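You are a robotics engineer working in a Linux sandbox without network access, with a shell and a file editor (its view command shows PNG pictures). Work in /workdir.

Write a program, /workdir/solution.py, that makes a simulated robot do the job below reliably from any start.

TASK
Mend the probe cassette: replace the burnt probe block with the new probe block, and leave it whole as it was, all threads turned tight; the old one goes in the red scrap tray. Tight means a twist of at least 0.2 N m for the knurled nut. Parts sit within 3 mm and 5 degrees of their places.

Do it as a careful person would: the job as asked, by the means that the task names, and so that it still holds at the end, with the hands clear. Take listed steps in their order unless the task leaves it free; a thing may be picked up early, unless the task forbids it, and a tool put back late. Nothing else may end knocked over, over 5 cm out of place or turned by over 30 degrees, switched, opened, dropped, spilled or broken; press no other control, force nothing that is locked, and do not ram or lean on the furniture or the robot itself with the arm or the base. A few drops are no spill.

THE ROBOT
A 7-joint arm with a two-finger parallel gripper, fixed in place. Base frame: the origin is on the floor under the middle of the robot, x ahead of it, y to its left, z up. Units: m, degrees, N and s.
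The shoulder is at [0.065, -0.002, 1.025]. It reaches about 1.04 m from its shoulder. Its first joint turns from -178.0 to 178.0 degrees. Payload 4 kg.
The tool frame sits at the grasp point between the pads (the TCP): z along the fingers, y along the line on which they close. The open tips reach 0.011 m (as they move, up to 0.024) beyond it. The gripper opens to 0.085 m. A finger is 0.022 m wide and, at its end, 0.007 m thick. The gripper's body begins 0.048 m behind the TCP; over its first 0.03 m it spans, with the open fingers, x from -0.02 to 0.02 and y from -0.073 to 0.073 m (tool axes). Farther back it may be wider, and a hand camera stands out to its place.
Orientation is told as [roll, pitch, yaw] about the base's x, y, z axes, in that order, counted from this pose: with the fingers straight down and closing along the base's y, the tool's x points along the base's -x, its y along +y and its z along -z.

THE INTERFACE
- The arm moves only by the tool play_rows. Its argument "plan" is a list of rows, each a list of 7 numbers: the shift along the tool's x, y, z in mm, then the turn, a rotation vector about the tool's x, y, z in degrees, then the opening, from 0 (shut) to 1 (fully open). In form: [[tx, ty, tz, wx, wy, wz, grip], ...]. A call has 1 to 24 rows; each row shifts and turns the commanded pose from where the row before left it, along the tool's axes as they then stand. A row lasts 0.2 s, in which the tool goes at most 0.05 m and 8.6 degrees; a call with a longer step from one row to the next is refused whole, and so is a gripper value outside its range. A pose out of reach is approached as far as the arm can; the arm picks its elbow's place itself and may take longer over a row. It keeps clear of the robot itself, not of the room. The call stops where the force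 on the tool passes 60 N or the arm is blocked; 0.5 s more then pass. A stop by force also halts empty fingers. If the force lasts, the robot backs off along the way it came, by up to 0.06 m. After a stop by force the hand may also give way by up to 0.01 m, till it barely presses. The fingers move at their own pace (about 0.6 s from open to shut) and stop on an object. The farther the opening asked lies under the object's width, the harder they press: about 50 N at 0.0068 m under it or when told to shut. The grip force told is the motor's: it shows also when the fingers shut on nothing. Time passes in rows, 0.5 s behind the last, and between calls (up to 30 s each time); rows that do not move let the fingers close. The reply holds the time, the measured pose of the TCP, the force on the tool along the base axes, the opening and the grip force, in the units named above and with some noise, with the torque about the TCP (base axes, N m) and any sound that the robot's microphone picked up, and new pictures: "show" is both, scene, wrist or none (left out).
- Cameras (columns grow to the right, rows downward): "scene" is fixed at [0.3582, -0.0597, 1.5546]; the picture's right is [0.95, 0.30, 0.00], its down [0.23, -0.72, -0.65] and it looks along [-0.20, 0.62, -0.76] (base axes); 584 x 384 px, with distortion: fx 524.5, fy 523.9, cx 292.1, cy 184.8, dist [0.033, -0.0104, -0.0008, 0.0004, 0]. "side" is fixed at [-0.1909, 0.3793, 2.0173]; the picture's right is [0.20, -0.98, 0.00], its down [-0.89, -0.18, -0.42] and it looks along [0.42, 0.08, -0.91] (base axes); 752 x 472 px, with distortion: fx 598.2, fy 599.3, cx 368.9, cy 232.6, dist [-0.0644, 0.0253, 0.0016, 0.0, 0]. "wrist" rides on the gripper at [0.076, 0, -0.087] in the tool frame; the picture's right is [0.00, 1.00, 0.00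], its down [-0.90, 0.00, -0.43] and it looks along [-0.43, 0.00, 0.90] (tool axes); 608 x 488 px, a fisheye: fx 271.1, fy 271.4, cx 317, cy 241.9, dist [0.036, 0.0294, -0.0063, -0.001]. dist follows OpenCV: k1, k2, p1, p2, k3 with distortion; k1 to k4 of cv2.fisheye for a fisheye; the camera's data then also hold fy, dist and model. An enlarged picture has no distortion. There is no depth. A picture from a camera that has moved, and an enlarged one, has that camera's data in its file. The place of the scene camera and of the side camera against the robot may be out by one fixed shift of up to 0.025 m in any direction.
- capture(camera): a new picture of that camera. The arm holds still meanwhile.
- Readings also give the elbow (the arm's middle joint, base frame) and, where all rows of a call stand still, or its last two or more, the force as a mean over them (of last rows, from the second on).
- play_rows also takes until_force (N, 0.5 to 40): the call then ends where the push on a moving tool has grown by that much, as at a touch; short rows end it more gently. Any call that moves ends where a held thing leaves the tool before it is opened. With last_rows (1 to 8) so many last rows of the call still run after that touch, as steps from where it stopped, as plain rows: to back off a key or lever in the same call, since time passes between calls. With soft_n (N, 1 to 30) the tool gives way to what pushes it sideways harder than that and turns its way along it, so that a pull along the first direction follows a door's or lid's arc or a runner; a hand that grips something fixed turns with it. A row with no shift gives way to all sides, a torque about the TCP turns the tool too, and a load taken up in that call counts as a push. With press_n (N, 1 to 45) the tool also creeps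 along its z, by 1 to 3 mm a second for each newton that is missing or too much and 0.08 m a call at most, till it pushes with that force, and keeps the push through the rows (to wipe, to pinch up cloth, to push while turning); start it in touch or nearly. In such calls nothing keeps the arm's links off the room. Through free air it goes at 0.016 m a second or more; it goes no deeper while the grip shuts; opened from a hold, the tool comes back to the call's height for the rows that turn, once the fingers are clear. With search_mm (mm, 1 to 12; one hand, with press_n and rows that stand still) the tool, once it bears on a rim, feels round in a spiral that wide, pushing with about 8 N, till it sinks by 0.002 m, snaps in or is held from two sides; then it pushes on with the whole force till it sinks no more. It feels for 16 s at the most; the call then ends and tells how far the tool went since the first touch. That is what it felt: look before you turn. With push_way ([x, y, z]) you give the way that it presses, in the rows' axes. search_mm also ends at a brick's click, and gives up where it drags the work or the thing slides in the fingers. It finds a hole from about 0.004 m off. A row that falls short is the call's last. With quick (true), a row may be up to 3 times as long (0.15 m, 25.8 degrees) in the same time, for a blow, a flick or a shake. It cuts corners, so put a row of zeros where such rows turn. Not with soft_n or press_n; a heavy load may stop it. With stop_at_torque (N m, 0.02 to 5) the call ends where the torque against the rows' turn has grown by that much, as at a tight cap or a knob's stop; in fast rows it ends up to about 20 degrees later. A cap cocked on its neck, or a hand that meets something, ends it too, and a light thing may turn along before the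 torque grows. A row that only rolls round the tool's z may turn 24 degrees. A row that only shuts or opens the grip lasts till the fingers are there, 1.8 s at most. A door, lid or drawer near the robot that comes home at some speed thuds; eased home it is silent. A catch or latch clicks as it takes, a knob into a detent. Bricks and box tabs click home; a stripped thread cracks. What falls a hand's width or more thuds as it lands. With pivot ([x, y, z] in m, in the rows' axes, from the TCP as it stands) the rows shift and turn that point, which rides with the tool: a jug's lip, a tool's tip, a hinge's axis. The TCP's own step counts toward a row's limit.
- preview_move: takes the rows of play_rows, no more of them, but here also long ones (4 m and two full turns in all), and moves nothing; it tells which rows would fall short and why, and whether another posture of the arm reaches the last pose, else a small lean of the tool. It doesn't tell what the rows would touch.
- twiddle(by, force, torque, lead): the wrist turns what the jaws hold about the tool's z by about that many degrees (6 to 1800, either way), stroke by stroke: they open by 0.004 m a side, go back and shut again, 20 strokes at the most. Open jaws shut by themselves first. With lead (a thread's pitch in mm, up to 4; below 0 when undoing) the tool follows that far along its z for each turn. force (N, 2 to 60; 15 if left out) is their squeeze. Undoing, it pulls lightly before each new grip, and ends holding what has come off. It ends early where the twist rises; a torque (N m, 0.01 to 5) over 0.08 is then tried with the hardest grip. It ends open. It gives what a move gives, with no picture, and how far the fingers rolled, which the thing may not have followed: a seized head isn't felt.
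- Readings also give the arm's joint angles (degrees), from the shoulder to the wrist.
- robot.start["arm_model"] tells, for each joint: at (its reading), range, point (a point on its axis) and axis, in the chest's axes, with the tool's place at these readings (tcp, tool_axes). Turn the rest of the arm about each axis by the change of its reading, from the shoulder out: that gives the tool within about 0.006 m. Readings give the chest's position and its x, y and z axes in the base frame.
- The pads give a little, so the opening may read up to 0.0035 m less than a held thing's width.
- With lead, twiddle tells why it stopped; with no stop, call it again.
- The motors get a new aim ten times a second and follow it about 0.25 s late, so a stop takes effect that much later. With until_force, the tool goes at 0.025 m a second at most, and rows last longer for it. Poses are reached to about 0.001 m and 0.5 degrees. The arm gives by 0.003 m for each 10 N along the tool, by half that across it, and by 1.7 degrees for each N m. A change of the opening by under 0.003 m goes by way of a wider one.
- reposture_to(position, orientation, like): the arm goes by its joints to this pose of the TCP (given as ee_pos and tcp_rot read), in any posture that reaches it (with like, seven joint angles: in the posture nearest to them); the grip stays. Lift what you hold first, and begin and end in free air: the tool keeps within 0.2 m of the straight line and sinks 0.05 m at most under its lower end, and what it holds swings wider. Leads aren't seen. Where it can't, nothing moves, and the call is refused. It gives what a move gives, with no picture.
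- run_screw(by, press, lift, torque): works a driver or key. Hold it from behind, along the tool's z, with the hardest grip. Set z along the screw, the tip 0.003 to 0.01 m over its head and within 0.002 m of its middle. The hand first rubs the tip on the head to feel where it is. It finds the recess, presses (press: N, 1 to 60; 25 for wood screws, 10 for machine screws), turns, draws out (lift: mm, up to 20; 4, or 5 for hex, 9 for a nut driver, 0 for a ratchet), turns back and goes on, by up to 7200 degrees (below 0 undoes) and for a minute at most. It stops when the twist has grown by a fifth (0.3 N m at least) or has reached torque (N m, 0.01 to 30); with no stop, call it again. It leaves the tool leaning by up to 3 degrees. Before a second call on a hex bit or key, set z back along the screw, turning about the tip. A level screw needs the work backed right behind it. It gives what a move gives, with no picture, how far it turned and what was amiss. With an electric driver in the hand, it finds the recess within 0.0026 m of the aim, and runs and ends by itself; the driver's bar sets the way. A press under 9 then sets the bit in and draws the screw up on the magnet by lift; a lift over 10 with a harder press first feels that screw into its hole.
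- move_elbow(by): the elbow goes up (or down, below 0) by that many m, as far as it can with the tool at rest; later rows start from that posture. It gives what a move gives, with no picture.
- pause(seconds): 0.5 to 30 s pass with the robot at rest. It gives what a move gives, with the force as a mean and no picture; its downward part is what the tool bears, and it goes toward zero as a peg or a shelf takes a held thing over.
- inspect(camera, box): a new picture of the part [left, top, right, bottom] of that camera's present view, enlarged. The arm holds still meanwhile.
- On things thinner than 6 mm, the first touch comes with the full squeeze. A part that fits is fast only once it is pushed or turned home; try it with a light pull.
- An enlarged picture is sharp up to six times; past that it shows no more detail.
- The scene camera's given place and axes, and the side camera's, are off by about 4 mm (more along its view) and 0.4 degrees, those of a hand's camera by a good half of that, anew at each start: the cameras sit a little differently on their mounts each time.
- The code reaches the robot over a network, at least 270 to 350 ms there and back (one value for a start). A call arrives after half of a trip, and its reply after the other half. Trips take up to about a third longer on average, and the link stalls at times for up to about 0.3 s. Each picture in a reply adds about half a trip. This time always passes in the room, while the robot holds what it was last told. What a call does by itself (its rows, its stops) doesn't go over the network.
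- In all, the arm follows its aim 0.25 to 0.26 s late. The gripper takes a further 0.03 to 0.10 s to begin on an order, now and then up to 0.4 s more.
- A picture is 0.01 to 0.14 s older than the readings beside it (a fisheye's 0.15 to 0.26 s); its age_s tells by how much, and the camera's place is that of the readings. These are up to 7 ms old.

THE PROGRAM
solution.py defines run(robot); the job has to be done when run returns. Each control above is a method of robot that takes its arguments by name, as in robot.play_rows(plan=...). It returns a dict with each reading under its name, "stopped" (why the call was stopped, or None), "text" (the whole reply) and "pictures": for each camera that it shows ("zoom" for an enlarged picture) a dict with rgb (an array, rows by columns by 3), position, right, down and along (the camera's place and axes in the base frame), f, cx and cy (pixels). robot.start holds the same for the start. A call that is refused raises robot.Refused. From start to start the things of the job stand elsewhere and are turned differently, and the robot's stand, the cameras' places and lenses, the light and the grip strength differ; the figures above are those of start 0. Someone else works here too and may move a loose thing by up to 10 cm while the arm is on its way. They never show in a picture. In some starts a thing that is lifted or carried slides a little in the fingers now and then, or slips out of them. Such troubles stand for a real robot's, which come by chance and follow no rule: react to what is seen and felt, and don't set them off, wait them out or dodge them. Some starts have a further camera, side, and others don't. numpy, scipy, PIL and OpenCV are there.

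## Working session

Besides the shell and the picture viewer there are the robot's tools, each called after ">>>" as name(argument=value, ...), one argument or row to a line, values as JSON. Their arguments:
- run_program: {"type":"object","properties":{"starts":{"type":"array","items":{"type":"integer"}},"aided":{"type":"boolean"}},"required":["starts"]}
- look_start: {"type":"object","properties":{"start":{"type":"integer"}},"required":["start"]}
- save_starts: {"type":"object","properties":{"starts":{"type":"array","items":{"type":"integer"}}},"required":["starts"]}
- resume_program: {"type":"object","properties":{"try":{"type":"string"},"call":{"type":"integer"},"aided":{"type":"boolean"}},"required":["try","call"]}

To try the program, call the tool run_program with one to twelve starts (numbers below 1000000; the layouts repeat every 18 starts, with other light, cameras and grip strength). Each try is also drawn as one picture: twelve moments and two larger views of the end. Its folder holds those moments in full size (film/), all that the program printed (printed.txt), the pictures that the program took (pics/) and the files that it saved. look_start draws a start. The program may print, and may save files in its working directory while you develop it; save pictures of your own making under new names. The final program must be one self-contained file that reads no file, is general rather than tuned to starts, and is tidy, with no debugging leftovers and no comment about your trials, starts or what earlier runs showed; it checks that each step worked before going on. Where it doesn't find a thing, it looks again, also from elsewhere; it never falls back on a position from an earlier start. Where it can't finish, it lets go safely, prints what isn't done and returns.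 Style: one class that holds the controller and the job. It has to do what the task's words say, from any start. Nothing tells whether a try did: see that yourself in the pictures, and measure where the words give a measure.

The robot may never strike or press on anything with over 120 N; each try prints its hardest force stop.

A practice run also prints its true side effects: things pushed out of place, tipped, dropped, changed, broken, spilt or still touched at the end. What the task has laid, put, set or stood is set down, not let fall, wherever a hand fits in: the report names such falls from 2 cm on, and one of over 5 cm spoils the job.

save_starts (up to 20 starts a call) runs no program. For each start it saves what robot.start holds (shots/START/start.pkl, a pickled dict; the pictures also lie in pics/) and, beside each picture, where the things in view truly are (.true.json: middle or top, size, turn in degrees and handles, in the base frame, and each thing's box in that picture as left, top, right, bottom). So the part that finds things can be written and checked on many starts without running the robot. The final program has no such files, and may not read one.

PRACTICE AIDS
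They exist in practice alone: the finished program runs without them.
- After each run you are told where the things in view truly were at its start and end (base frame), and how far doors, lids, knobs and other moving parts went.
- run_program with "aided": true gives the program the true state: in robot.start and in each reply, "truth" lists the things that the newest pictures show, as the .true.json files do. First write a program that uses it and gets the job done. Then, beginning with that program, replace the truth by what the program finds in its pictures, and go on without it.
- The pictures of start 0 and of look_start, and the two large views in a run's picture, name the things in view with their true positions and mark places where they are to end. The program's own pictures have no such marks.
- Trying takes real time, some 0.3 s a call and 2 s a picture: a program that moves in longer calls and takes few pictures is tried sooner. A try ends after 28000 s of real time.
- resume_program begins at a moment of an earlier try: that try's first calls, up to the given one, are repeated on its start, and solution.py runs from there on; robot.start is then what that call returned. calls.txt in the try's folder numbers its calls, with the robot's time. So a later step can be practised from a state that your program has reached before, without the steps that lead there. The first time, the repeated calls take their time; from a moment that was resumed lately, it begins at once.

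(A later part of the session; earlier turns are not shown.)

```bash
        """The tool pose drawn back, square to the line of the fingers, till they clear the part's top."""
        up = UP - T[:3, 1] * T[2, 1]
        lift = heights(part.body, at).max() + margin - heights(fingers(self.NUT_WIDTH), T).min()
        return pose(up / up[2] * lift) @ T

    def enclose(self, part, T, opening):
        """Lowers the open fingers round the part. Tells whether nothing was in the way."""
        self.order = opening
        ready = self.above(part, part.at, T, 4 * MM)
        self.move(ready, rest=1)
        self.align(ready, 0.6 * MM)
        self.shift(T[:3, 3] - self.tool[:3, 3], 3 * MM, until_force=4)
        if apart(self.tool, T)[0] > 3 * MM:
            self.move(ready)
            return False
        self.align(T, 0.5 * MM)
        return True

    def pick(self, part, where):
        """Looks at the part from just above, grips it and lifts it. Tells whether it is in the hand."""
        grip, opening = self.choose_grip(part, where)
        believed = part.at
        self.go(self.over(self.above(part, believed, believed @ grip.tool, 0.025)))
        self.chart(self.capture())
        if not self.measure(part):
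            return False
        at = part.at = min(twins(part, part.at), key=lambda T: apart(T, believed)[1])
        if np.any(np.array(apart(at, believed)) > (6 * MM, 16 if self.on_stud(part) else 6)):
            return False
        if self.on_stud(part):
            return self.unscrew(part)
        if not self.enclose(part, at @ grip.tool, opening):
            return False
        self.set_fingers(grip.width - 0.01)
        if -3.5 * MM < self.opening - grip.width < 2.5 * MM:
            self.held, self.hold, part.at = part, inverse(self.tool) @ at, None
            height = self.tool[2, 3]
            if self.shift(UP * (part.rise + 4 * MM), 3 * MM, until_force=12) or not self.held:
                return self.held is part
            self.lower(self.tool[2, 3] - height, 2 * MM, 12)
        self.let_go(part, at, opening)
        return False

    def let_go(self, part, at, opening):
        """Opens the fingers, draws them back, and looks how the part lies."""
        self.held, part.at, part.last = None, at, at
        self.set_fingers(opening)
        clear = self.above(part, at, self.tool, 4 * MM)
        self.move(clear)
        self.order = STROKE
        self.move(self.over(self.above(part, at, clear, 0.025)))
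        self.measure(part)

    def see_load(self):
        """Measures how the held part sits between the fingers. Tells whether that worked."""
        part = self.held
        view = part and self.look(apply(self.tool @ self.hold, part.body.centre), part.body.radius + 0.012)
        if not self.held:
            return False
        pads = np.array([0, 0, tip_reach(self.opening) - 6 * MM])
        guesses = [self.tool @ pose((0, 0, slide * MM)) @ turned(self.hold, pads, (0, pitch, 0))
                   for slide in (0, -5, 5, 10) for pitch in (0, -5, 5, -11, 11, -18, 18, -27, 27, -38, 38)]
        found = self.recognise(view, part, guesses, 0.012, HELD, self.tool, tries=6)
        if found is not None:
            self.hold = inverse(self.tool) @ found
        return found is not None

    def put(self, part, where):
        """Carries the held part to its goal, or to a place on the bench, and sets it down by feel."""
        self.see_load()
        for attempt in range(6):
            if not self.held:
                return
            kind, goal, opening = self.choose_goal(part, where if attempt < 4 else ASIDE)
            mouth = raised(goal, {SEAT: part.rise, SCRAP: (TRAY_RIM + 6) * MM, ASIDE: 0.01}[kind])
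            before, T = self.hold, mouth @ inverse(self.hold)
            if not (self.travel(self.over(T)) and self.tray_stays(kind) and self.lower(self.tool[2, 3] - T[2, 3], 5 * MM)):
                self.see_load()
                continue
            seen = self.see_load()
            if not self.held or np.any(np.array(apart(before, self.hold)) > (3 * MM, 4)) or (kind == SEAT and not seen):
                continue
            self.align(mouth @ inverse(self.hold), (0.35 if kind == SEAT else 2) * MM)
            if self.set_down(goal, kind):
                return self.let_go(part, self.tool @ self.hold, opening)
            if self.held:
                self.shift(UP * max(0, mouth[2, 3] - (self.tool @ self.hold)[2, 3]), 3 * MM, until_force=15)
                if kind == ASIDE:
                    self.ground[self.cell_of(apply(goal, part.body.frame))] = -1
        if self.held:
            raise RuntimeError(f"the {part.name} cannot be set down")

    def tray_stays(self, kind):
        """Before something goes into the tray: tells whether the tray still is where it was."""
        if kind != SCRAP:
            return True
        believed = self.tray.at
        if not self.measure(self.tray):
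            self.seek(self.tray)
            return False
        return apart(believed, self.tray.at)[0] < 5 * MM

    def set_down(self, goal, kind):
        """Lowers the held part till it bears. Tells whether it then stands at the goal's height."""
        def short():
            return (self.tool @ self.hold)[2, 3] - goal[2, 3]

        self.lower(short() + 5 * MM, (1.2 if kind == SEAT else 2) * MM)
        if self.held and kind == SEAT and short() > 2 * MM:
            self.play([], rest=4, press_n=5, search_mm=2, push_way=(-self.tool[2, :3]).tolist())
        return bool(self.held) and short() < (2 if kind == SEAT else 4) * MM

    # ------------------------------------------------------------ threads

    def roll(self, angle, opening, lead=0.0, **options):
        """Sets the fingers, then turns them about the tool's axis: clockwise from above for angles
        over zero, following a thread of this lead."""
        count = int(np.ceil(abs(angle) / 24))
        steps = [np.zeros(6)] * (opening != self.order) + [np.array([0, 0, lead / 360, 0, 0, 1]) * angle / max(count, 1)] * count
        self.order = opening
        return self.play(steps, rest=1, **options)

    def over_stud(self, nut, way):
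        """Lowers the fingers round a nut on its stud, at two flats and wound back for a turn this way."""
        axis = (self.base.at @ nut.seat)[:2, 3]
        nut.at = flat([*axis, self.bench + self.on_stud(nut) * MM], bearing(nut.at[:, 0]))
        start = min((T @ nut.grips[18].tool for T in twins(nut, nut.at)), key=lambda T: abs(self.twist(T) - way * self.SWING / 2))
        self.go(self.over(self.above(nut, nut.at, start, 0.01)))
        return start if self.enclose(nut, start, self.NUT_OPEN) else None

    def stroke(self, start, way, squeeze, **options):
        """One stroke on a nut: back to the start with open fingers, grip, turn."""
        self.roll(self.twist(self.tool) - self.twist(start), self.NUT_OPEN)
        self.align(start, 0.8 * MM)
        return self.roll(way * self.SWING, self.NUT_WIDTH - squeeze * MM, PITCH, **options)

    def unscrew(self, nut):
        """Undoes a nut till a light pull lifts it off. Tells whether it is in the hand."""
        lead = PITCH * self.SWING / 360
        due = max(1, round((THREAD_START - self.on_stud(nut)) / lead))
        start = self.over_stud(nut, -1)
        if start is None:
            return False
        hold = inverse(start) @ nut.at
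        for count in range(due + 6):
            self.stroke(raised(start, min(count, due) * lead * MM), -1, 10 if count == 0 or count + 1 >= due else 4)
            if count + 1 >= due and self.opening > self.order + 3 * MM:
                height = self.tool[2, 3]
                self.held, self.hold, nut.at = nut, hold, None
                if self.shift(UP * (nut.rise + 2 * MM), 2 * MM, until_force=6) or not self.held:
                    return self.held is nut
                self.held = None
                self.shift(UP * (height - self.tool[2, 3]))
        self.let_go(nut, self.tool @ hold, self.NUT_OPEN)
        return False

    def screw_down(self, nut):
        """Runs a nut down its stud and tightens it. Tells whether the twist was reached."""
        lead = PITCH * self.SWING / 360
        due = max(0, round((self.on_stud(nut) - NUT_SEAT) / lead))
        start = self.over_stud(nut, 1)
        if start is None:
            return False
        for count in range(due + 3):
            options = {"press_n": 3} if count == 0 and due > 6 else {"stop_at_torque": 0.12}
            if not self.stroke(raised(start, -min(count, due) * lead * MM), 1, 4, **options):
                break
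        twist = self.tighten()
        print(f"nut turned to {twist:.2f} N m")
        self.let_go(nut, flat([*nut.at[:2, 3], self.bench + NUT_SEAT * MM], heading_and_lean(self.tool)[0]), self.NUT_OPEN)
        return twist > self.LEAST_TIGHT

    def tighten(self):
        """Turns the nut on in small steps, with the hardest grip. Returns the twist reached."""
        self.roll(-30 * ((self.SWING / 2 - self.twist(self.tool)) // 30), self.NUT_OPEN)
        self.align(hand_pose([*self.tool[:2, 3], self.tool[2, 3]], heading_and_lean(self.tool)[0]), 0.8 * MM)
        twists, most = [0.0, 0.0], 0.0
        while most < self.TIGHT and self.twist(self.tool) > -self.SWING / 2 and len(twists) < 45:
            self.roll(8 if most < 0.15 else 3, 0.0, PITCH)
            twists.append(self.reading["ft_torque"][2])
            most = max(most, float(np.median(twists[-3:])))
        return most


def run(robot):
    Mender(robot).work()
E
cat > dev/dbg.py <<'E'


# ======== development only ========
import time as _time, pickle as _pickle, traceback as _tb
np.set_printoptions(suppress=True, linewidth=200, precision=2)
_S = Record(n=0, me=None, truth={}, calls=0)
def _p(T, ref=None):
    if T is None: return 'None'
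    return f"[{T[0,3]*1000:.1f} {T[1,3]*1000:.1f} {T[2,3]*1000:.1f}] yaw {bearing(T[:,0]):.1f} tilt {tilt_of(T):.1f}"
def _h(H):
    T = inverse(H); return f"tcp-in-part {T[:3,3]*1000} z {T[:3,2]*57.3} y {T[:3,1]*57.3}"
def _log(*a): print(f"{_S.me.reading['clock'] if _S.me else 0:7.1f} #{_S.calls}", *a)
def _overlay(v, items, others, text):
    im = np.ascontiguousarray(v.rgb[..., ::-1].clip(0, 255).astype(np.uint8))
    for body, T in items:
        if T is not None:
            for p in visible_edges(v, body, T, others)[1]: cv2.circle(im, tuple(np.round(p * 16).astype(int)), 14, (255, 0, 255), -1, cv2.LINE_AA, 4)
    cv2.putText(im, text, (4, 18), 0, 0.6, (0, 255, 0), 2)
    _S.n += 1; cv2.imwrite(f'ov_{_S.n:03d}.jpg', im); return _S.n
def _wrap(name, after=None, before=None):
    f = getattr(Mender, name)
    def g(self, *a, **k):
        if before: before(self, *a, **k)
        t = _time.process_time(); r = f(self, *a, **k)
        if after: after(self, r, _time.process_time() - t, *a, **k)
        return r
    setattr(Mender, name, g)
def _play(self, r, t, steps, rest=0, **k):
    d = self.reading
    if d['stopped'] or k or max(map(abs, d['force'])) > 6:
        _log('   play', len(steps), k, 'tcp', np.array(d['ee_pos']) * 1000, 'F', d['force'], 'Tz', d['ft_torque'][2], 'w', d['gripper_width'], d['grip_force'], 'STOP ' + d['stopped'][:150] if d['stopped'] else '', ('sound ' + str(d.get('sound'))) if d.get('sound') else '')
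def _note(self, r, t, reply):
    _S.me = self
    extra = [l for l in reply['text'].split('\n') if any(w in l.lower() for w in ('sound', 'heard', 'thud', 'crack', 'click'))]
    if extra: _log('   SOUND', extra)
def _truth(name):
    return ' | '.join(f"{np.array(t['centre'])*1000} {t['yaw']} {t.get('tilt')}" for t in _S.truth if 'centre' in t and t['name'].split()[-2:] == name.split()[-2:] and (name.startswith('old') or t['name'] == name or 'tray' in name)) if _S.truth else ''
def _rec(self, r, t, view, part, guesses, reach, *a, **k):
    others = self.in_sight(part); T = r
    if T is None:
        c = slide_to_edges(view, part.body, guesses, others, reach)
        T = fit_edges(view, part.body, c[0], others, FREE)[0] if c else guesses[0]
    s = fit_edges(view, part.body, T, others, (.01,) * 6, widths=(1,))[1]; c = colour_share(view, colours(view, self.cast)[part.colour], part.body, T, others)
    n = _overlay(view, [(part.body, T)], others, f"{_S.n+1} {part.name} {'ok' if r is not None else 'NO'} {s:.2f} {c:.2f}")
    _log(f"  see ov{n} {part.name} {'ok' if r is not None else 'NO'} s {s:.2f} c {c:.2f} n {len(guesses)} {t:.1f}s", _p(T), 'centre', apply(T, part.body.centre) * 1000, 'TRUE ' + _truth(part.name) if _S.truth else '')
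    if SAVE_VIEWS or r is None:
        _pickle.dump(dict(view=Record(**{**vars(view), 'rgb': view.rgb.astype(np.float16)}), name=part.name, guess=guesses[len(guesses) // 2], found=r, opening=self.opening, cast=self.cast, bench=self.bench, things=[(q.name, q.at) for q in self.things], hold=self.hold, held=self.held and self.held.name), open(f'v_{n:03d}.pkl', 'wb'))
def _whole(self, r, t, guess, reach):
    T = guess if r[0] is None else r[0]; s = fit_edges(r[1], WHOLE, T, self.in_sight(), (.01,) * 6, widths=(1,))[1]
    _log('  whole ov', _overlay(r[1], [(WHOLE, T)], self.in_sight(), 'whole'), f'{s:.2f}', _p(r[0]))
def _chart(self, r, t, view):
    im = np.uint8(self.ground.astype(int) * 100 + 120); im[self.footprints()] = 60
    cv2.imwrite('chart.png', np.hstack([cv2.resize(im, (488, 488), interpolation=0)[..., None].repeat(3, 2), np.uint8(view.rgb[..., ::-1].clip(0, 255))]))
SAVE_VIEWS = False
_wrap('play', _play); _wrap('note', _note); _wrap('recognise', _rec); _wrap('see_whole', _whole); _wrap('chart', _chart)
_wrap('calibrate', lambda s, r, t: _log('CAL cassette', _p(s.base.at), 'mount', (s.mount - CAMERA_MOUNT)[:3, 3] * 1000, turn_of(inverse(CAMERA_MOUNT) @ s.mount)))
_wrap('examine_cassette', lambda s, r, t: _log('EXAM cassette', _p(s.base.at), s.burnt.seat[0, 3]))
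_wrap('choose_grip', lambda s, r, t, p, w: _log(f'GRIP {p.name} -> {w}: w {r[0].width*1000:.0f} open {r[1]*1000:.0f} cost {r[0].cost:.2f} lean {180 - tilt_of(p.at @ r[0].tool):.0f} twist {s.twist(p.at @ r[0].tool):.0f} strain {s.strain(p.at @ r[0].tool):.1f} {t:.1f}s'))
_wrap('choose_goal', lambda s, r, t, p, w: _log(f'GOAL {p.name} {r[0]}', _p(r[1]), 'rel', apply(inverse(s.base.at), r[1][:3, 3])[:2] * 1000, f'lean {180 - tilt_of(r[1] @ inverse(s.hold)):.0f} twist {s.twist(r[1] @ inverse(s.hold)):.0f} strain {s.strain(r[1] @ inverse(s.hold)):.1f} {t:.1f}s'))
_wrap('see_load', lambda s, r, t: s.held and _log('  load', r, _h(s.hold)))
_wrap('set_down', lambda s, r, t, goal, kind: _log('  set_down', r, kind, 'off', apply(inverse(goal), (s.tool @ s.hold)[:3, 3]) * 1000))
_wrap('seek', before=lambda s, p: _log('SEEK', p.name))
_wrap('pick', lambda s, r, t, p, w: _log('  pick', r, 'width', s.opening, s.reading['grip_force']))
_wrap('stroke', lambda s, r, t, start, way, sq, **k: k or _log('  stroke', (s.tool - start)[:3, 3] * 1000, 'F', s.reading['force'], 'w', s.opening, s.reading['grip_force'], 'J', s.reading['joint angles']))
_wrap('roll', lambda s, r, t, angle, opening, *a, **k: opening == 0 and _log('  tight', angle, s.reading['ft_torque'][2], s.opening, s.reading['grip_force']))
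_wrap('align', lambda s, r, t, goal, within=0.35 * MM: (apart(s.tool, goal)[0] > within or apart(s.tool, goal)[1] > 0.6) and _log('   align left', (goal - s.tool)[:3, 3] * 1000, round(apart(s.tool, goal)[1], 2)))
class _Robot:
    def __init__(s, r): s._r = r; s.start = r.start; s.Refused = r.Refused
    def __getattr__(s, n):
        f = getattr(s._r, n)
        def g(**k):
            _S.calls += 1; r = f(**k)
            if r.get('pictures') and 'truth' in r: _S.truth = r['truth']
            return r
        return g
_run = run
def run(robot):
    t = _time.time()
    try: _run(_Robot(robot))
    except Exception: print(_tb.format_exc())
    _log('END real', round(_time.time() - t))
E
cat > dev/build.sh <<'E'
#!/bin/bash
cd /workdir
if [ "$1" = final ]; then cat dev/p1.py dev/p2.py > solution.py; else cat dev/p1.py dev/p2.py dev/dbg.py $@ > solution.py; fi
python -c "import solution" && wc -l solution.py; rm -rf __pycache__
E
chmod +x dev/build.sh; dev/build.sh; python - <<'E'
import sys; sys.path.insert(0,'/workdir')
from solution import *
n = nut_at(0); print(np.round(n.grips[18].tool,4), len(n.grips))
T = hand_pose((0,0,0), 40, (10,-20,0)); print(heading_and_lean(T))
for r in RESTS: print(r[2,:3].round())
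E
```

```text
1381 solution.py
[[-1.    0.    0.    0.  ]
 [ 0.    1.    0.    0.  ]
 [ 0.    0.   -1.    0.03]
 [ 0.    0.    0.    1.  ]] 1296
(40.0, array([ 10., -20.,   0.]))
[0. 0. 1.]
[1. 0. 0.]
[0. 1. 0.]
[ 0.  0. -1.]
```

```bash
cd /workdir; python -m pyflakes solution.py 2>&1 | head
```

```text
python3.13: No module named pyflakes
```

>>> run_program(
  starts=[8],
  aided=true,
)

```text
start 8: the program ran to its end; ended at 468 s after 227 calls; force stops 0; side effects: none; picture: runs/011_start8/film.png
truly, at the start (base frame, m): probe block middle [0.488, 0.296, 0.775], turned -90.0 degrees; probe block middle [0.488, 0.224, 0.775], turned -90.0 degrees; new probe block middle [0.443, 0.413, 0.761], turned -52.0 degrees; retainer plate middle [0.488, 0.26, 0.782], turned -90.0 degrees; guide plate middle [0.488, 0.26, 0.793], turned -90.0 degrees; knurled nut middle [0.488, 0.334, 0.799], turned -90.0 degrees; knurled nut middle [0.488, 0.186, 0.799], turned -90.0 degrees; burnt probe block middle [0.488, 0.26, 0.775], turned -90.0 degrees; red scrap tray top [0.578, 0.05, 0.744], turned -90.0 degrees
truly, at the end (base frame, m): probe block middle [0.488, 0.296, 0.775], turned -90.0 degrees; probe block middle [0.488, 0.224, 0.775], turned -90.0 degrees; new probe block middle [0.443, 0.413, 0.761], turned -52.0 degrees; retainer plate middle [0.487, 0.26, 0.782], turned -90.0 degrees; guide plate middle [0.487, 0.26, 0.793], turned -90.0 degrees; knurled nut middle [0.369, 0.331, 0.749], turned 165.0 degrees; knurled nut middle [0.593, 0.172, 0.749], turned -75.0 degrees; burnt probe block middle [0.488, 0.26, 0.775], turned -90.0 degrees; red scrap tray top [0.578, 0.05, 0.744], turned -90.0 degrees; scrap tray middle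 [0.578, 0.05, 0.752], turned -90.0 degrees; leaflet middle [0.79, 0.266, 0.873], turned -97.0 degrees
749.] -75.0 0
  423.2 #196   load True tcp-in-part [-0.54 -0.02 27.96] z [  0.44  -0.17 -57.3 ] y [-0.68 57.3  -0.17]
  427.7 #198    play 8 {'until_force': 4} tcp [369.1 331.6 768.3] F [0.3, -0.3, 1.0] Tz -0.02 w 0.0251 45.3 STOP stopped in row 8: the force on the tool changed by as much as was asked; the commanded pose now lies on the row's line, as far along as the tool got 
  427.7 #198   set_down True aside off [0.36 1.1  0.27]
  432.8 #203   see ov36 knurled nut NO s 0.93 c 0.08 n 11 0.2s [368.9 331.6 740.5] yaw -119.9 tilt 1.3 centre [368.92 331.43 749.46] TRUE [369. 331. 749.] 165.0 0 | [593. 172. 749.] -75.0 0
  432.8 #203 SEEK knurled nut
  437.3 #207   see ov37 knurled nut NO s 0.10 c 0.40 n 104 0.7s [99.5 638.7 755.2] yaw -73.0 tilt 98.5 centre [102.66 630.38 753.84] TRUE [369. 331. 749.] 165.0 0 | [593. 172. 749.] -75.0 0
  437.3 #208   see ov38 knurled nut ok s 0.98 c 0.78 n 416 1.3s [368.4 331.0 736.4] yaw 29.8 tilt 0.9 centre [368.27 330.95 745.36] TRUE [369. 331. 749.] 165.0 0 | [593. 172. 749.] -75.0 0
done: take the second nut off
  437.3 #208 GRIP guide plate -> aside: w 52 open 66 cost 0.00 lean 0 twist 58 strain 0.2 0.1s
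  445.0 #212   see ov39 guide plate ok s 0.96 c 0.82 n 11 0.3s [487.6 259.9 785.8] yaw 89.9 tilt 0.3 centre [487.61 259.94 792.82] TRUE [488. 260. 793.] -90.0 0
  451.7 #217    align left [0.14 0.78 0.67] 0.24
  453.9 #218    play 7 {'until_force': 4} tcp [487.8 260.8 808.9] F [1.0, -0.5, -0.4] Tz 0.0 w 0.0664 0.1  
  458.8 #221    play 9 {'until_force': 12} tcp [486.9 259.9 833.2] F [0.8, -0.4, -1.3] Tz -0.02 w 0.0518 47.6  
  458.8 #221   pick True width 0.0518 47.6
  460.2 #223   see ov40 guide plate ok s 0.97 c 0.83 n 44 0.5s [486.8 259.3 812.7] yaw 89.9 tilt 0.2 centre [486.8  259.31 819.69] TRUE [487. 259. 820.] -90.0 0
  460.2 #223   load True tcp-in-part [ 0.43 -0.   21.61] z [ -0.19  -0.5  -57.3 ] y [ -0.09 -57.3    0.5 ]
Stopped: there is no place for the guide plate. Not done: take the guide plate off; take the retainer plate off; tell the burnt block; put the burnt block in the tray; seat the new block; put the retainer plate back; put the guide plate back; tighten the first nut; tighten the second nut; check the whole.
  463.9 #224    play 24 {'until_force': 4} tcp [486.8 259.8 807.8] F [-0.4, -0.4, 0.9] Tz -0.01 w 0.0518 48.1 STOP stopped in row 9: the force on the tool changed by as much as was asked; the commanded pose now lies on the row's line, as far along as the tool got 
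  467.6 #227 END real 360
```

```bash
cd /workdir; cut -c1-210 runs/011_start8/printed.txt | head -120
```

```text
    6.6 #4   whole ov 1 0.96 [488.2 259.7 739.2] yaw 90.1 tilt 1.0
   13.6 #7   whole ov 2 0.90 [488.0 261.0 739.1] yaw 90.0 tilt 0.5
   18.3 #10   whole ov 3 0.96 [488.0 261.5 740.0] yaw 90.0 tilt 0.7
   24.7 #13   whole ov 4 0.97 [487.3 259.6 739.1] yaw 90.1 tilt 0.9
   30.6 #16   whole ov 5 0.95 [488.8 259.0 739.1] yaw 90.0 tilt 0.5
   35.1 #19   whole ov 6 0.97 [488.9 258.8 738.5] yaw 90.0 tilt 0.9
   39.9 #22   whole ov 7 0.94 [488.4 258.6 740.0] yaw 90.1 tilt 0.4
   39.9 #22 CAL cassette [488.0 259.9 740.1] yaw 89.9 tilt 0.0 mount [ 2.48  1.43 -0.55] [-0.28 -0.12  0.1 ]
   39.9 #22 SEEK scrap tray
   46.3 #26   see ov8 scrap tray ok s 0.89 c 0.96 n 30 0.5s [577.6 50.8 741.0] yaw 90.0 tilt 0.2 centre [577.57  50.77 753.27] TRUE [578.  50. 752.] -90.0 0
   46.3 #26 SEEK new probe block
   46.3 #28   see ov9 new probe block ok s 0.96 c 0.91 n 144 0.6s [444.1 411.8 766.5] yaw 128.1 tilt 179.9 centre [444.08 411.8  745.03] TRUE [443. 413. 761.] -52.0 0
done: find the cassette, the new block and the tray
   46.3 #28 GRIP knurled nut -> aside: w 25 open 39 cost 0.00 lean 0 twist 6 strain 0.0 0.1s
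   53.0 #32   see ov10 knurled nut NO s 0.88 c 0.26 n 11 0.2s [488.1 186.2 789.2] yaw 74.6 tilt 4.3 centre [487.6  185.74 798.18] TRUE [488. 334. 799.] -90.0 0 | [488. 186. 799.] -90.0 0
   53.0 #32   pick False width 0.0849 0.0
   53.0 #32 SEEK knurled nut
   57.8 #36   see ov11 knurled nut NO s 0.09 c 0.37 n 104 0.8s [187.0 525.6 753.9] yaw -66.5 tilt 96.6 centre [189.18 516.91 752.83] TRUE [488. 334. 799.] -90.0 0 | [488. 186. 799.] -90.0 0
   57.8 #37   see ov12 knurled nut NO s 0.31 c 0.36 n 104 0.5s [65.8 507.6 754.2] yaw 146.7 tilt 97.8 centre [ 70.74 515.04 752.96] TRUE [488. 334. 799.] -90.0 0 | [488. 186. 799.] -90.0 0
   57.8 #38   see ov13 knurled nut ok s 0.95 c 0.76 n 416 1.3s [487.7 185.7 787.5] yaw 15.0 tilt 2.1 centre [487.44 185.59 796.47] TRUE [488. 334. 799.] -90.0 0 | [488. 186. 799.] -90.0 0
   57.8 #38 GRIP knurled nut -> aside: w 25 open 39 cost 0.00 lean 2 twist -9 strain 0.2 0.0s
   66.5 #42   see ov14 knurled nut NO s 0.90 c 0.34 n 11 0.1s [488.0 186.3 789.1] yaw 74.3 tilt 3.8 centre [487.57 185.9  798.04] TRUE [488. 334. 799.] -90.0 0 | [488. 186. 799.] -90.0 0
   66.5 #42   pick False width 0.0849 0.1
   66.5 #42 SEEK knurled nut
   71.1 #46   see ov15 knurled nut NO s 0.10 c 0.36 n 104 0.6s [191.1 522.9 753.8] yaw -76.2 tilt 97.0 centre [193.32 514.24 752.68] TRUE [488. 334. 799.] -90.0 0 | [488. 186. 799.] -90.0 0
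   71.1 #47   see ov16 knurled nut NO s 0.10 c 0.36 n 104 0.7s [111.1 523.6 753.3] yaw -73.4 tilt 97.1 centre [113.41 514.93 752.17] TRUE [488. 334. 799.] -90.0 0 | [488. 186. 799.] -90.0 0
   71.1 #48   see ov17 knurled nut ok s 0.95 c 0.75 n 416 1.2s [487.7 185.7 787.4] yaw 14.5 tilt 2.1 centre [487.39 185.54 796.44] TRUE [488. 334. 799.] -90.0 0 | [488. 186. 799.] -90.0 0
   71.1 #48 GRIP knurled nut -> aside: w 25 open 39 cost 0.00 lean 2 twist -9 strain 0.2 0.0s
   79.5 #52   see ov18 knurled nut NO s 0.91 c 0.30 n 11 0.2s [487.8 186.3 788.9] yaw 74.3 tilt 3.8 centre [487.32 185.94 797.9 ] TRUE [488. 334. 799.] -90.0 0 | [488. 186. 799.] -90.0 0
   79.5 #52   pick False width 0.0849 0.1
   79.5 #52 SEEK knurled nut
   84.3 #56   see ov19 knurled nut NO s 0.09 c 0.36 n 104 0.5s [171.7 522.9 754.3] yaw -76.7 tilt 97.6 centre [174.16 514.36 753.07] TRUE [488. 334. 799.] -90.0 0 | [488. 186. 799.] -90.0 0
   84.3 #57   see ov20 knurled nut NO s 0.41 c 0.22 n 104 0.5s [64.8 521.8 753.1] yaw -32.3 tilt 91.4 centre [ 60.03 514.24 752.89] TRUE [488. 334. 799.] -90.0 0 | [488. 186. 799.] -90.0 0
   84.3 #58   see ov21 knurled nut ok s 0.95 c 0.84 n 416 1.3s [487.9 185.6 787.5] yaw 15.0 tilt 2.2 centre [487.59 185.49 796.52] TRUE [488. 334. 799.] -90.0 0 | [488. 186. 799.] -90.0 0
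   84.3 #58 GRIP knurled nut -> aside: w 25 open 39 cost 0.00 lean 2 twist -9 strain 0.2 0.0s
   92.5 #62   see ov22 knurled nut NO s 0.89 c 0.32 n 11 0.2s [487.9 186.3 789.2] yaw 74.5 tilt 3.8 centre [487.49 185.88 798.21] TRUE [488. 334. 799.] -90.0 0 | [488. 186. 799.] -90.0 0
   92.5 #62   pick False width 0.0849 0.1
   92.5 #62 SEEK knurled nut
   97.2 #66   see ov23 knurled nut NO s 0.11 c 0.36 n 104 0.7s [193.4 523.0 753.5] yaw -57.1 tilt 95.9 centre [194.48 514.13 752.62] TRUE [488. 334. 799.] -90.0 0 | [488. 186. 799.] -90.0 0
   97.2 #67   see ov24 knurled nut NO s 0.24 c 0.35 n 104 0.7s [69.7 503.7 753.1] yaw 55.6 tilt 92.5 centre [ 73.89 511.65 752.7 ] TRUE [488. 334. 799.] -90.0 0 | [488. 186. 799.] -90.0 0
   97.2 #68   see ov25 knurled nut ok s 0.94 c 0.69 n 416 1.3s [488.1 185.9 787.6] yaw 14.6 tilt 2.2 centre [487.78 185.76 796.57] TRUE [488. 334. 799.] -90.0 0 | [488. 186. 799.] -90.0 0
   97.2 #68 GRIP knurled nut -> aside: w 25 open 39 cost 0.00 lean 2 twist -9 strain 0.2 0.1s
  106.0 #72   see ov26 knurled nut ok s 0.91 c 0.34 n 11 0.2s [488.1 186.4 789.1] yaw 74.3 tilt 3.9 centre [487.61 185.97 798.04] TRUE [488. 334. 799.] -90.0 0 | [488. 186. 799.] -90.0 0
  115.4 #75    play 6 {'until_force': 4} tcp [488.1 185.3 816.9] F [-1.2, -0.4, 0.4] Tz 0.0 w 0.0367 0.1  
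  119.5 #79    align left [-0.33  0.15 -0.45] 0.21
  125.2 #81   stroke [-0.07  0.15  0.85] F [-1.6, 1.4, -2.7] w 0.0254 43.6 J [-10.7, 53.3, -59.4, 99.3, 53.1, 59.9, 66.2]
  134.1 #83   stroke [0.03 0.05 0.79] F [-0.4, 0.0, -2.8] w 0.0251 19.7 J [-12.7, 56.7, -65.1, 99.1, 57.6, 64.1, 63.0]
  143.0 #85   stroke [-0.17  0.15  0.92] F [-0.3, -0.5, -3.9] w 0.0252 19.5 J [-11.1, 53.8, -60.3, 99.1, 53.4, 60.7, 66.1]
  152.9 #88   stroke [-0.17  0.25  1.05] F [0.9, 1.6, -0.3] w 0.0251 19.8 J [-12.1, 55.4, -63.1, 99.0, 55.8, 62.8, 64.5]
  162.9 #91   stroke [0.03 0.25 1.09] F [-1.5, 1.0, 0.7] w 0.0251 19.6 J [-11.5, 54.3, -61.5, 99.0, 54.4, 61.6, 65.3]
  172.9 #94   stroke [-0.17  0.25  0.62] F [-2.3, -0.7, -0.2] w 0.025 20.2 J [-13.0, 57.0, -65.9, 99.0, 57.8, 64.8, 62.6]
  183.0 #97   stroke [-0.07 -0.05  0.55] F [-0.6, 0.1, -1.8] w 0.0252 19.9 J [-11.6, 54.3, -61.6, 99.0, 54.2, 61.7, 65.7]
  191.6 #102    align left [-0.83 -0.05  0.21] 0.26
  196.1 #103   stroke [ 0.43 -0.25  0.49] F [0.1, -1.6, 0.4] w 0.0252 20.4 J [-13.3, 57.6, -67.1, 98.9, 58.8, 66.0, 62.0]
  206.7 #106   stroke [0.03 0.05 0.82] F [-0.8, 0.6, -0.2] w 0.0251 19.9 J [-12.1, 54.9, -63.1, 98.9, 55.3, 62.9, 64.4]
  218.4 #110   stroke [ 0.23 -0.05  1.15] F [0.5, 0.9, -1.2] w 0.0253 19.6 J [-13.7, 57.8, -67.8, 98.6, 58.5, 66.5, 62.8]
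  227.3 #112   stroke [ 0.23 -0.35  1.19] F [0.1, 1.4, 0.3] w 0.0251 44.8 J [-12.7, 55.8, -64.8, 98.7, 56.1, 64.2, 64.2]
  229.7 #113    play 8 {'until_force': 6} tcp [487.4 185.9 839.8] F [0.6, 0.4, -0.8] Tz -0.01 w 0.0251 45.4  
  229.7 #113   pick True width 0.0251 45.4
  231.1 #115   see ov27 knurled nut ok s 0.90 c 0.90 n 44 0.2s [487.6 185.6 811.0] yaw -46.9 tilt 1.1 centre [487.55 185.74 820.01] TRUE [488. 334. 799.] -90.0 0 | [488. 186. 820.] 28.0 0
  231.1 #115   load True tcp-in-part [ 0.06 -0.17 28.39] z [ -1.04   0.47 -57.29] y [-1.09 57.29  0.49]
  231.1 #115 GOAL knurled nut aside [592.0 171.9 740.1] yaw -150.0 tilt 0.0 rel [ -87.84 -104.13] lean 1 twist 13 strain 0.1 0.0s
  239.8 #117    play 14 {'until_force': 4} tcp [592.6 172.  777.9] F [-0.4, 0.4, -0.2] Tz -0.01 w 0.0251 45.5  
  241.2 #119   see ov28 knurled nut NO s 0.88 c 0.13 n 44 0.3s [592.6 171.7 749.5] yaw -149.9 tilt 0.4 centre [592.6  171.69 758.55] TRUE [488. 334. 799.] -90.0 0 | [593. 172. 758.] -75.0 1
  241.2 #119   load False tcp-in-part [ 0.06 -0.17 28.39] z [ -1.04   0.47 -57.29] y [-1.09 57.29  0.49]
  244.5 #120    play 8 {'until_force': 4} tcp [592.7 171.3 768.6] F [0.0, -0.4, 0.5] Tz -0.01 w 0.0251 45.8 STOP stopped in row 8: the force on the tool changed by as much as was asked; the commanded pose now l
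  244.5 #120   set_down True aside off [-0.19  1.05  0.14]
  249.4 #125   see ov29 knurled nut NO s 0.96 c 0.25 n 11 0.1s [593.2 171.7 740.5] yaw -150.1 tilt 0.3 centre [593.23 171.68 749.5 ] TRUE [488. 334. 799.] -90.0 0 | [593. 172. 749.] -75.0 0
  249.4 #125 SEEK knurled nut
  253.8 #129   see ov30 knurled nut ok s 0.93 c 0.82 n 416 1.1s [592.5 171.8 738.2] yaw 0.3 tilt 1.1 centre [592.42 171.61 747.17] TRUE [488. 334. 799.] -90.0 0 | [593. 172. 749.] -75.0 0
done: take the first nut off
  253.8 #129 GRIP knurled nut -> aside: w 25 open 39 cost 0.00 lean 0 twist -8 strain 0.0 0.0s
  260.0 #133   see ov31 knurled nut NO s 0.86 c 0.19 n 11 0.1s [488.3 334.2 789.4] yaw 74.6 tilt 4.1 centre [487.83 333.78 798.4 ] TRUE [488. 334. 799.] -90.0 0 | [593. 172. 749.] -75.0 0
  260.0 #133   pick False width 0.0852 0.1
  260.0 #133 SEEK knurled nut
  264.7 #137   see ov32 knurled nut ok s 0.89 c 0.86 n 416 1.2s [487.7 333.7 785.7] yaw 14.9 tilt 2.0 centre [487.41 333.56 794.65] TRUE [488. 334. 799.] -90.0 0 | [593. 172. 749.] -75.0 0
  264.7 #137 GRIP knurled nut -> aside: w 25 open 39 cost 0.60 lean 2 twist -24 strain 0.2 0.1s
  270.4 #141   see ov33 knurled nut ok s 0.91 c 0.35 n 11 0.1s [487.6 333.4 788.4] yaw 105.2 tilt 2.2 centre [487.33 333.59 797.39] TRUE [488. 334. 799.] -90.0 0 | [593. 172. 749.] -75.0 0
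  279.0 #144    play 6 {'until_force': 4} tcp [486.9 334.2 817. ] F [-0.2, -0.1, 1.0] Tz 0.02 w 0.0364 0.1  
  283.1 #148    align left [0.5  0.45 0.29] 0.24
  290.7 #151   stroke [-0.1   0.05  1.41] F [0.6, 3.9, -4.7] w 0.0253 43.4 J [5.9, 66.8, -71.6, 82.3, 63.9, 76.3, 84.0]
  300.3 #153   stroke [-0.2  -0.05  1.45] F [-0.3, 0.8, -2.9] w 0.0254 20.2 J [8.1, 61.5, -62.3, 82.2, 55.7, 70.0, 88.3]
  310.5 #156   stroke [0.2  0.15 0.18] F [-2.8, 2.0, -2.1] w 0.0251 19.8 J [9.3, 59.3, -57.8, 82.2, 51.7, 67.2, 91.0]
  321.7 #160   stroke [ 0.   -0.05  0.61] F [-0.3, 0.0, 0.7] w 0.0248 19.6 J [7.7, 62.1, -63.6, 82.3, 57.0, 70.8, 87.5]
  330.4 #165    align left [ 0.8  -0.25  0.55] 0.39
  335.1 #166   stroke [0.3  0.05 0.35] F [0.8, 0.1, -1.7] w 0.0255 20.2 J [9.6, 59.0, -57.6, 82.2, 51.7, 67.3, 90.5]
  344.4 #168   stroke [ 0.   -0.15  0.58] F [-0.5, 0.8, 0.0] w 0.0253 19.9 J [9.5, 59.0, -57.6, 82.1, 51.5, 67.4, 90.8]
  354.8 #171   stroke [-0.1   0.15  0.71] F [0.8, -1.8, -2.9] w 0.0252 20.3 J [9.6, 58.9, -57.6, 82.1, 51.6, 67.4, 90.8]
  366.4 #175   stroke [-1.    0.15  0.35] F [-0.7, 1.0, -1.7] w 0.0252 20.3 J [8.1, 61.2, -62.2, 81.9, 55.2, 70.3, 88.8]
  375.1 #180    align left [ 0.8   0.35 -0.18] 0.42
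  379.8 #181   stroke [ 0.1  -0.05  0.38] F [2.0, 1.7, -2.9] w 0.0252 20.2 J [9.1, 59.3, -58.9, 82.2, 52.6, 68.1, 90.3]
  389.2 #183   stroke [-0.1  -0.25  0.61] F [-0.5, 2.1, 0.1] w 0.0252 19.6 J [8.7, 59.9, -59.9, 81.8, 52.9, 69.0, 89.7]
  400.3 #187   stroke [0.4  0.25 0.95] F [1.2, -1.6, -0.2] w 0.0254 20.2 J [8.8, 59.8, -60.1, 82.0, 53.5, 69.0, 89.6]
  409.4 #189   stroke [0.2  0.15 1.48] F [-0.8, -0.2, -0.7] w 0.0251 46.2 J [7.7, 61.5, -63.4, 81.7, 55.7, 71.1, 88.6]
  411.8 #190    play 8 {'until_force': 6} tcp [487.9 334.5 838.5] F [0.4, -0.2, -0.7] Tz 0.0 w 0.0251 44.9  
  411.8 #190   pick True width 0.0251 44.9
  413.2 #192   see ov34 knurled nut ok s 0.95 c 0.80 n 44 0.3s [488.4 334.4 809.9] yaw -15.4 tilt 0.3 centre [488.4  334.38 818.87] TRUE [488. 334. 819.] -90.0 1 | [593. 172. 749.] -75.0 0
  413.2 #192   load True tcp-in-part [-0.52 -0.   28.33] z [ -0.2   -0.12 -57.3 ] y [-0.64 57.3  -0.12]
  413.2 #192 GOAL knurled nut aside [368.0 331.9 740.1] yaw -120.0 tilt 0.0 rel [ 71.82 120.11] lean 0 twist 13 strain 0.0 0.0s
  421.8 #194    play 13 {'until_force': 4} tcp [367.2 333.4 778.5] F [-0.4, 0.9, -1.4] Tz 0.01 w 0.0251 45.3  
  423.2 #196   see ov35 knurled nut ok s 0.90 c 0.67 n 44 0.4s [367.5 332.9 750.8] yaw -120.1 tilt 0.7 centre [367.4  332.78 759.84] TRUE [367. 333. 759.] 165.0 1 | [593. 172. 749.] -75.0 0
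  423.2 #196   load True tcp-in-part [-0.54 -0.02 27.96] z [  0.44  -0.17 -57.3 ] y [-0.68 57.3  -0.17]
  427.7 #198    play 8 {'until_force': 4} tcp [369.1 331.6 768.3] F [0.3, -0.3, 1.0] Tz -0.02 w 0.0251 45.3 STOP stopped in row 8: the force on the tool changed by as much as was asked; the commanded pose now l
  427.7 #198   set_down True aside off [0.36 1.1  0.27]
  432.8 #203   see ov36 knurled nut NO s 0.93 c 0.08 n 11 0.2s [368.9 331.6 740.5] yaw -119.9 tilt 1.3 centre [368.92 331.43 749.46] TRUE [369. 331. 749.] 165.0 0 | [593. 172. 749.] -75.0 0
  432.8 #203 SEEK knurled nut
  437.3 #207   see ov37 knurled nut NO s 0.10 c 0.40 n 104 0.7s [99.5 638.7 755.2] yaw -73.0 tilt 98.5 centre [102.66 630.38 753.84] TRUE [369. 331. 749.] 165.0 0 | [593. 172. 749.] -75.0 0
  437.3 #208   see ov38 knurled nut ok s 0.98 c 0.78 n 416 1.3s [368.4 331.0 736.4] yaw 29.8 tilt 0.9 centre [368.27 330.95 745.36] TRUE [369. 331. 749.] 165.0 0 | [593. 172. 749.] -75.0 0
done: take the second nut off
  437.3 #208 GRIP guide plate -> aside: w 52 open 66 cost 0.00 lean 0 twist 58 strain 0.2 0.1s
  445.0 #212   see ov39 guide plate ok s 0.96 c 0.82 n 11 0.3s [487.6 259.9 785.8] yaw 89.9 tilt 0.3 centre [487.61 259.94 792.82] TRUE [488. 260. 793.] -90.0 0
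  451.7 #217    align left [0.14 0.78 0.67] 0.24
  453.9 #218    play 7 {'until_force': 4} tcp [487.8 260.8 808.9] F [1.0, -0.5, -0.4] Tz 0.0 w 0.0664 0.1  
  458.8 #221    play 9 {'until_force': 12} tcp [486.9 259.9 833.2] F [0.8, -0.4, -1.3] Tz -0.02 w 0.0518 47.6  
  458.8 #221   pick True width 0.0518 47.6
  460.2 #223   see ov40 guide plate ok s 0.97 c 0.83 n 44 0.5s [486.8 259.3 812.7] yaw 89.9 tilt 0.2 centre [486.8  259.31 819.69] TRUE [487. 259. 820.] -90.0 0
  460.2 #223   load True tcp-in-part [ 0.43 -0.   21.61] z [ -0.19  -0.5  -57.3 ] y [ -0.09 -57.3    0.5 ]
Stopped: there is no place for the guide plate. Not done: take the guide plate off; take the retainer plate off; tell the burnt block; put the burnt block in the tray; seat the new block; put the retainer plate
  463.9 #224    play 24 {'until_force': 4} tcp [486.8 259.8 807.8] F [-0.4, -0.4, 0.9] Tz -0.01 w 0.0518 48.1 STOP stopped in row 9: the force on the tool changed by as much as was asked; the commanded pose now
  467.6 #227 END real 360
```

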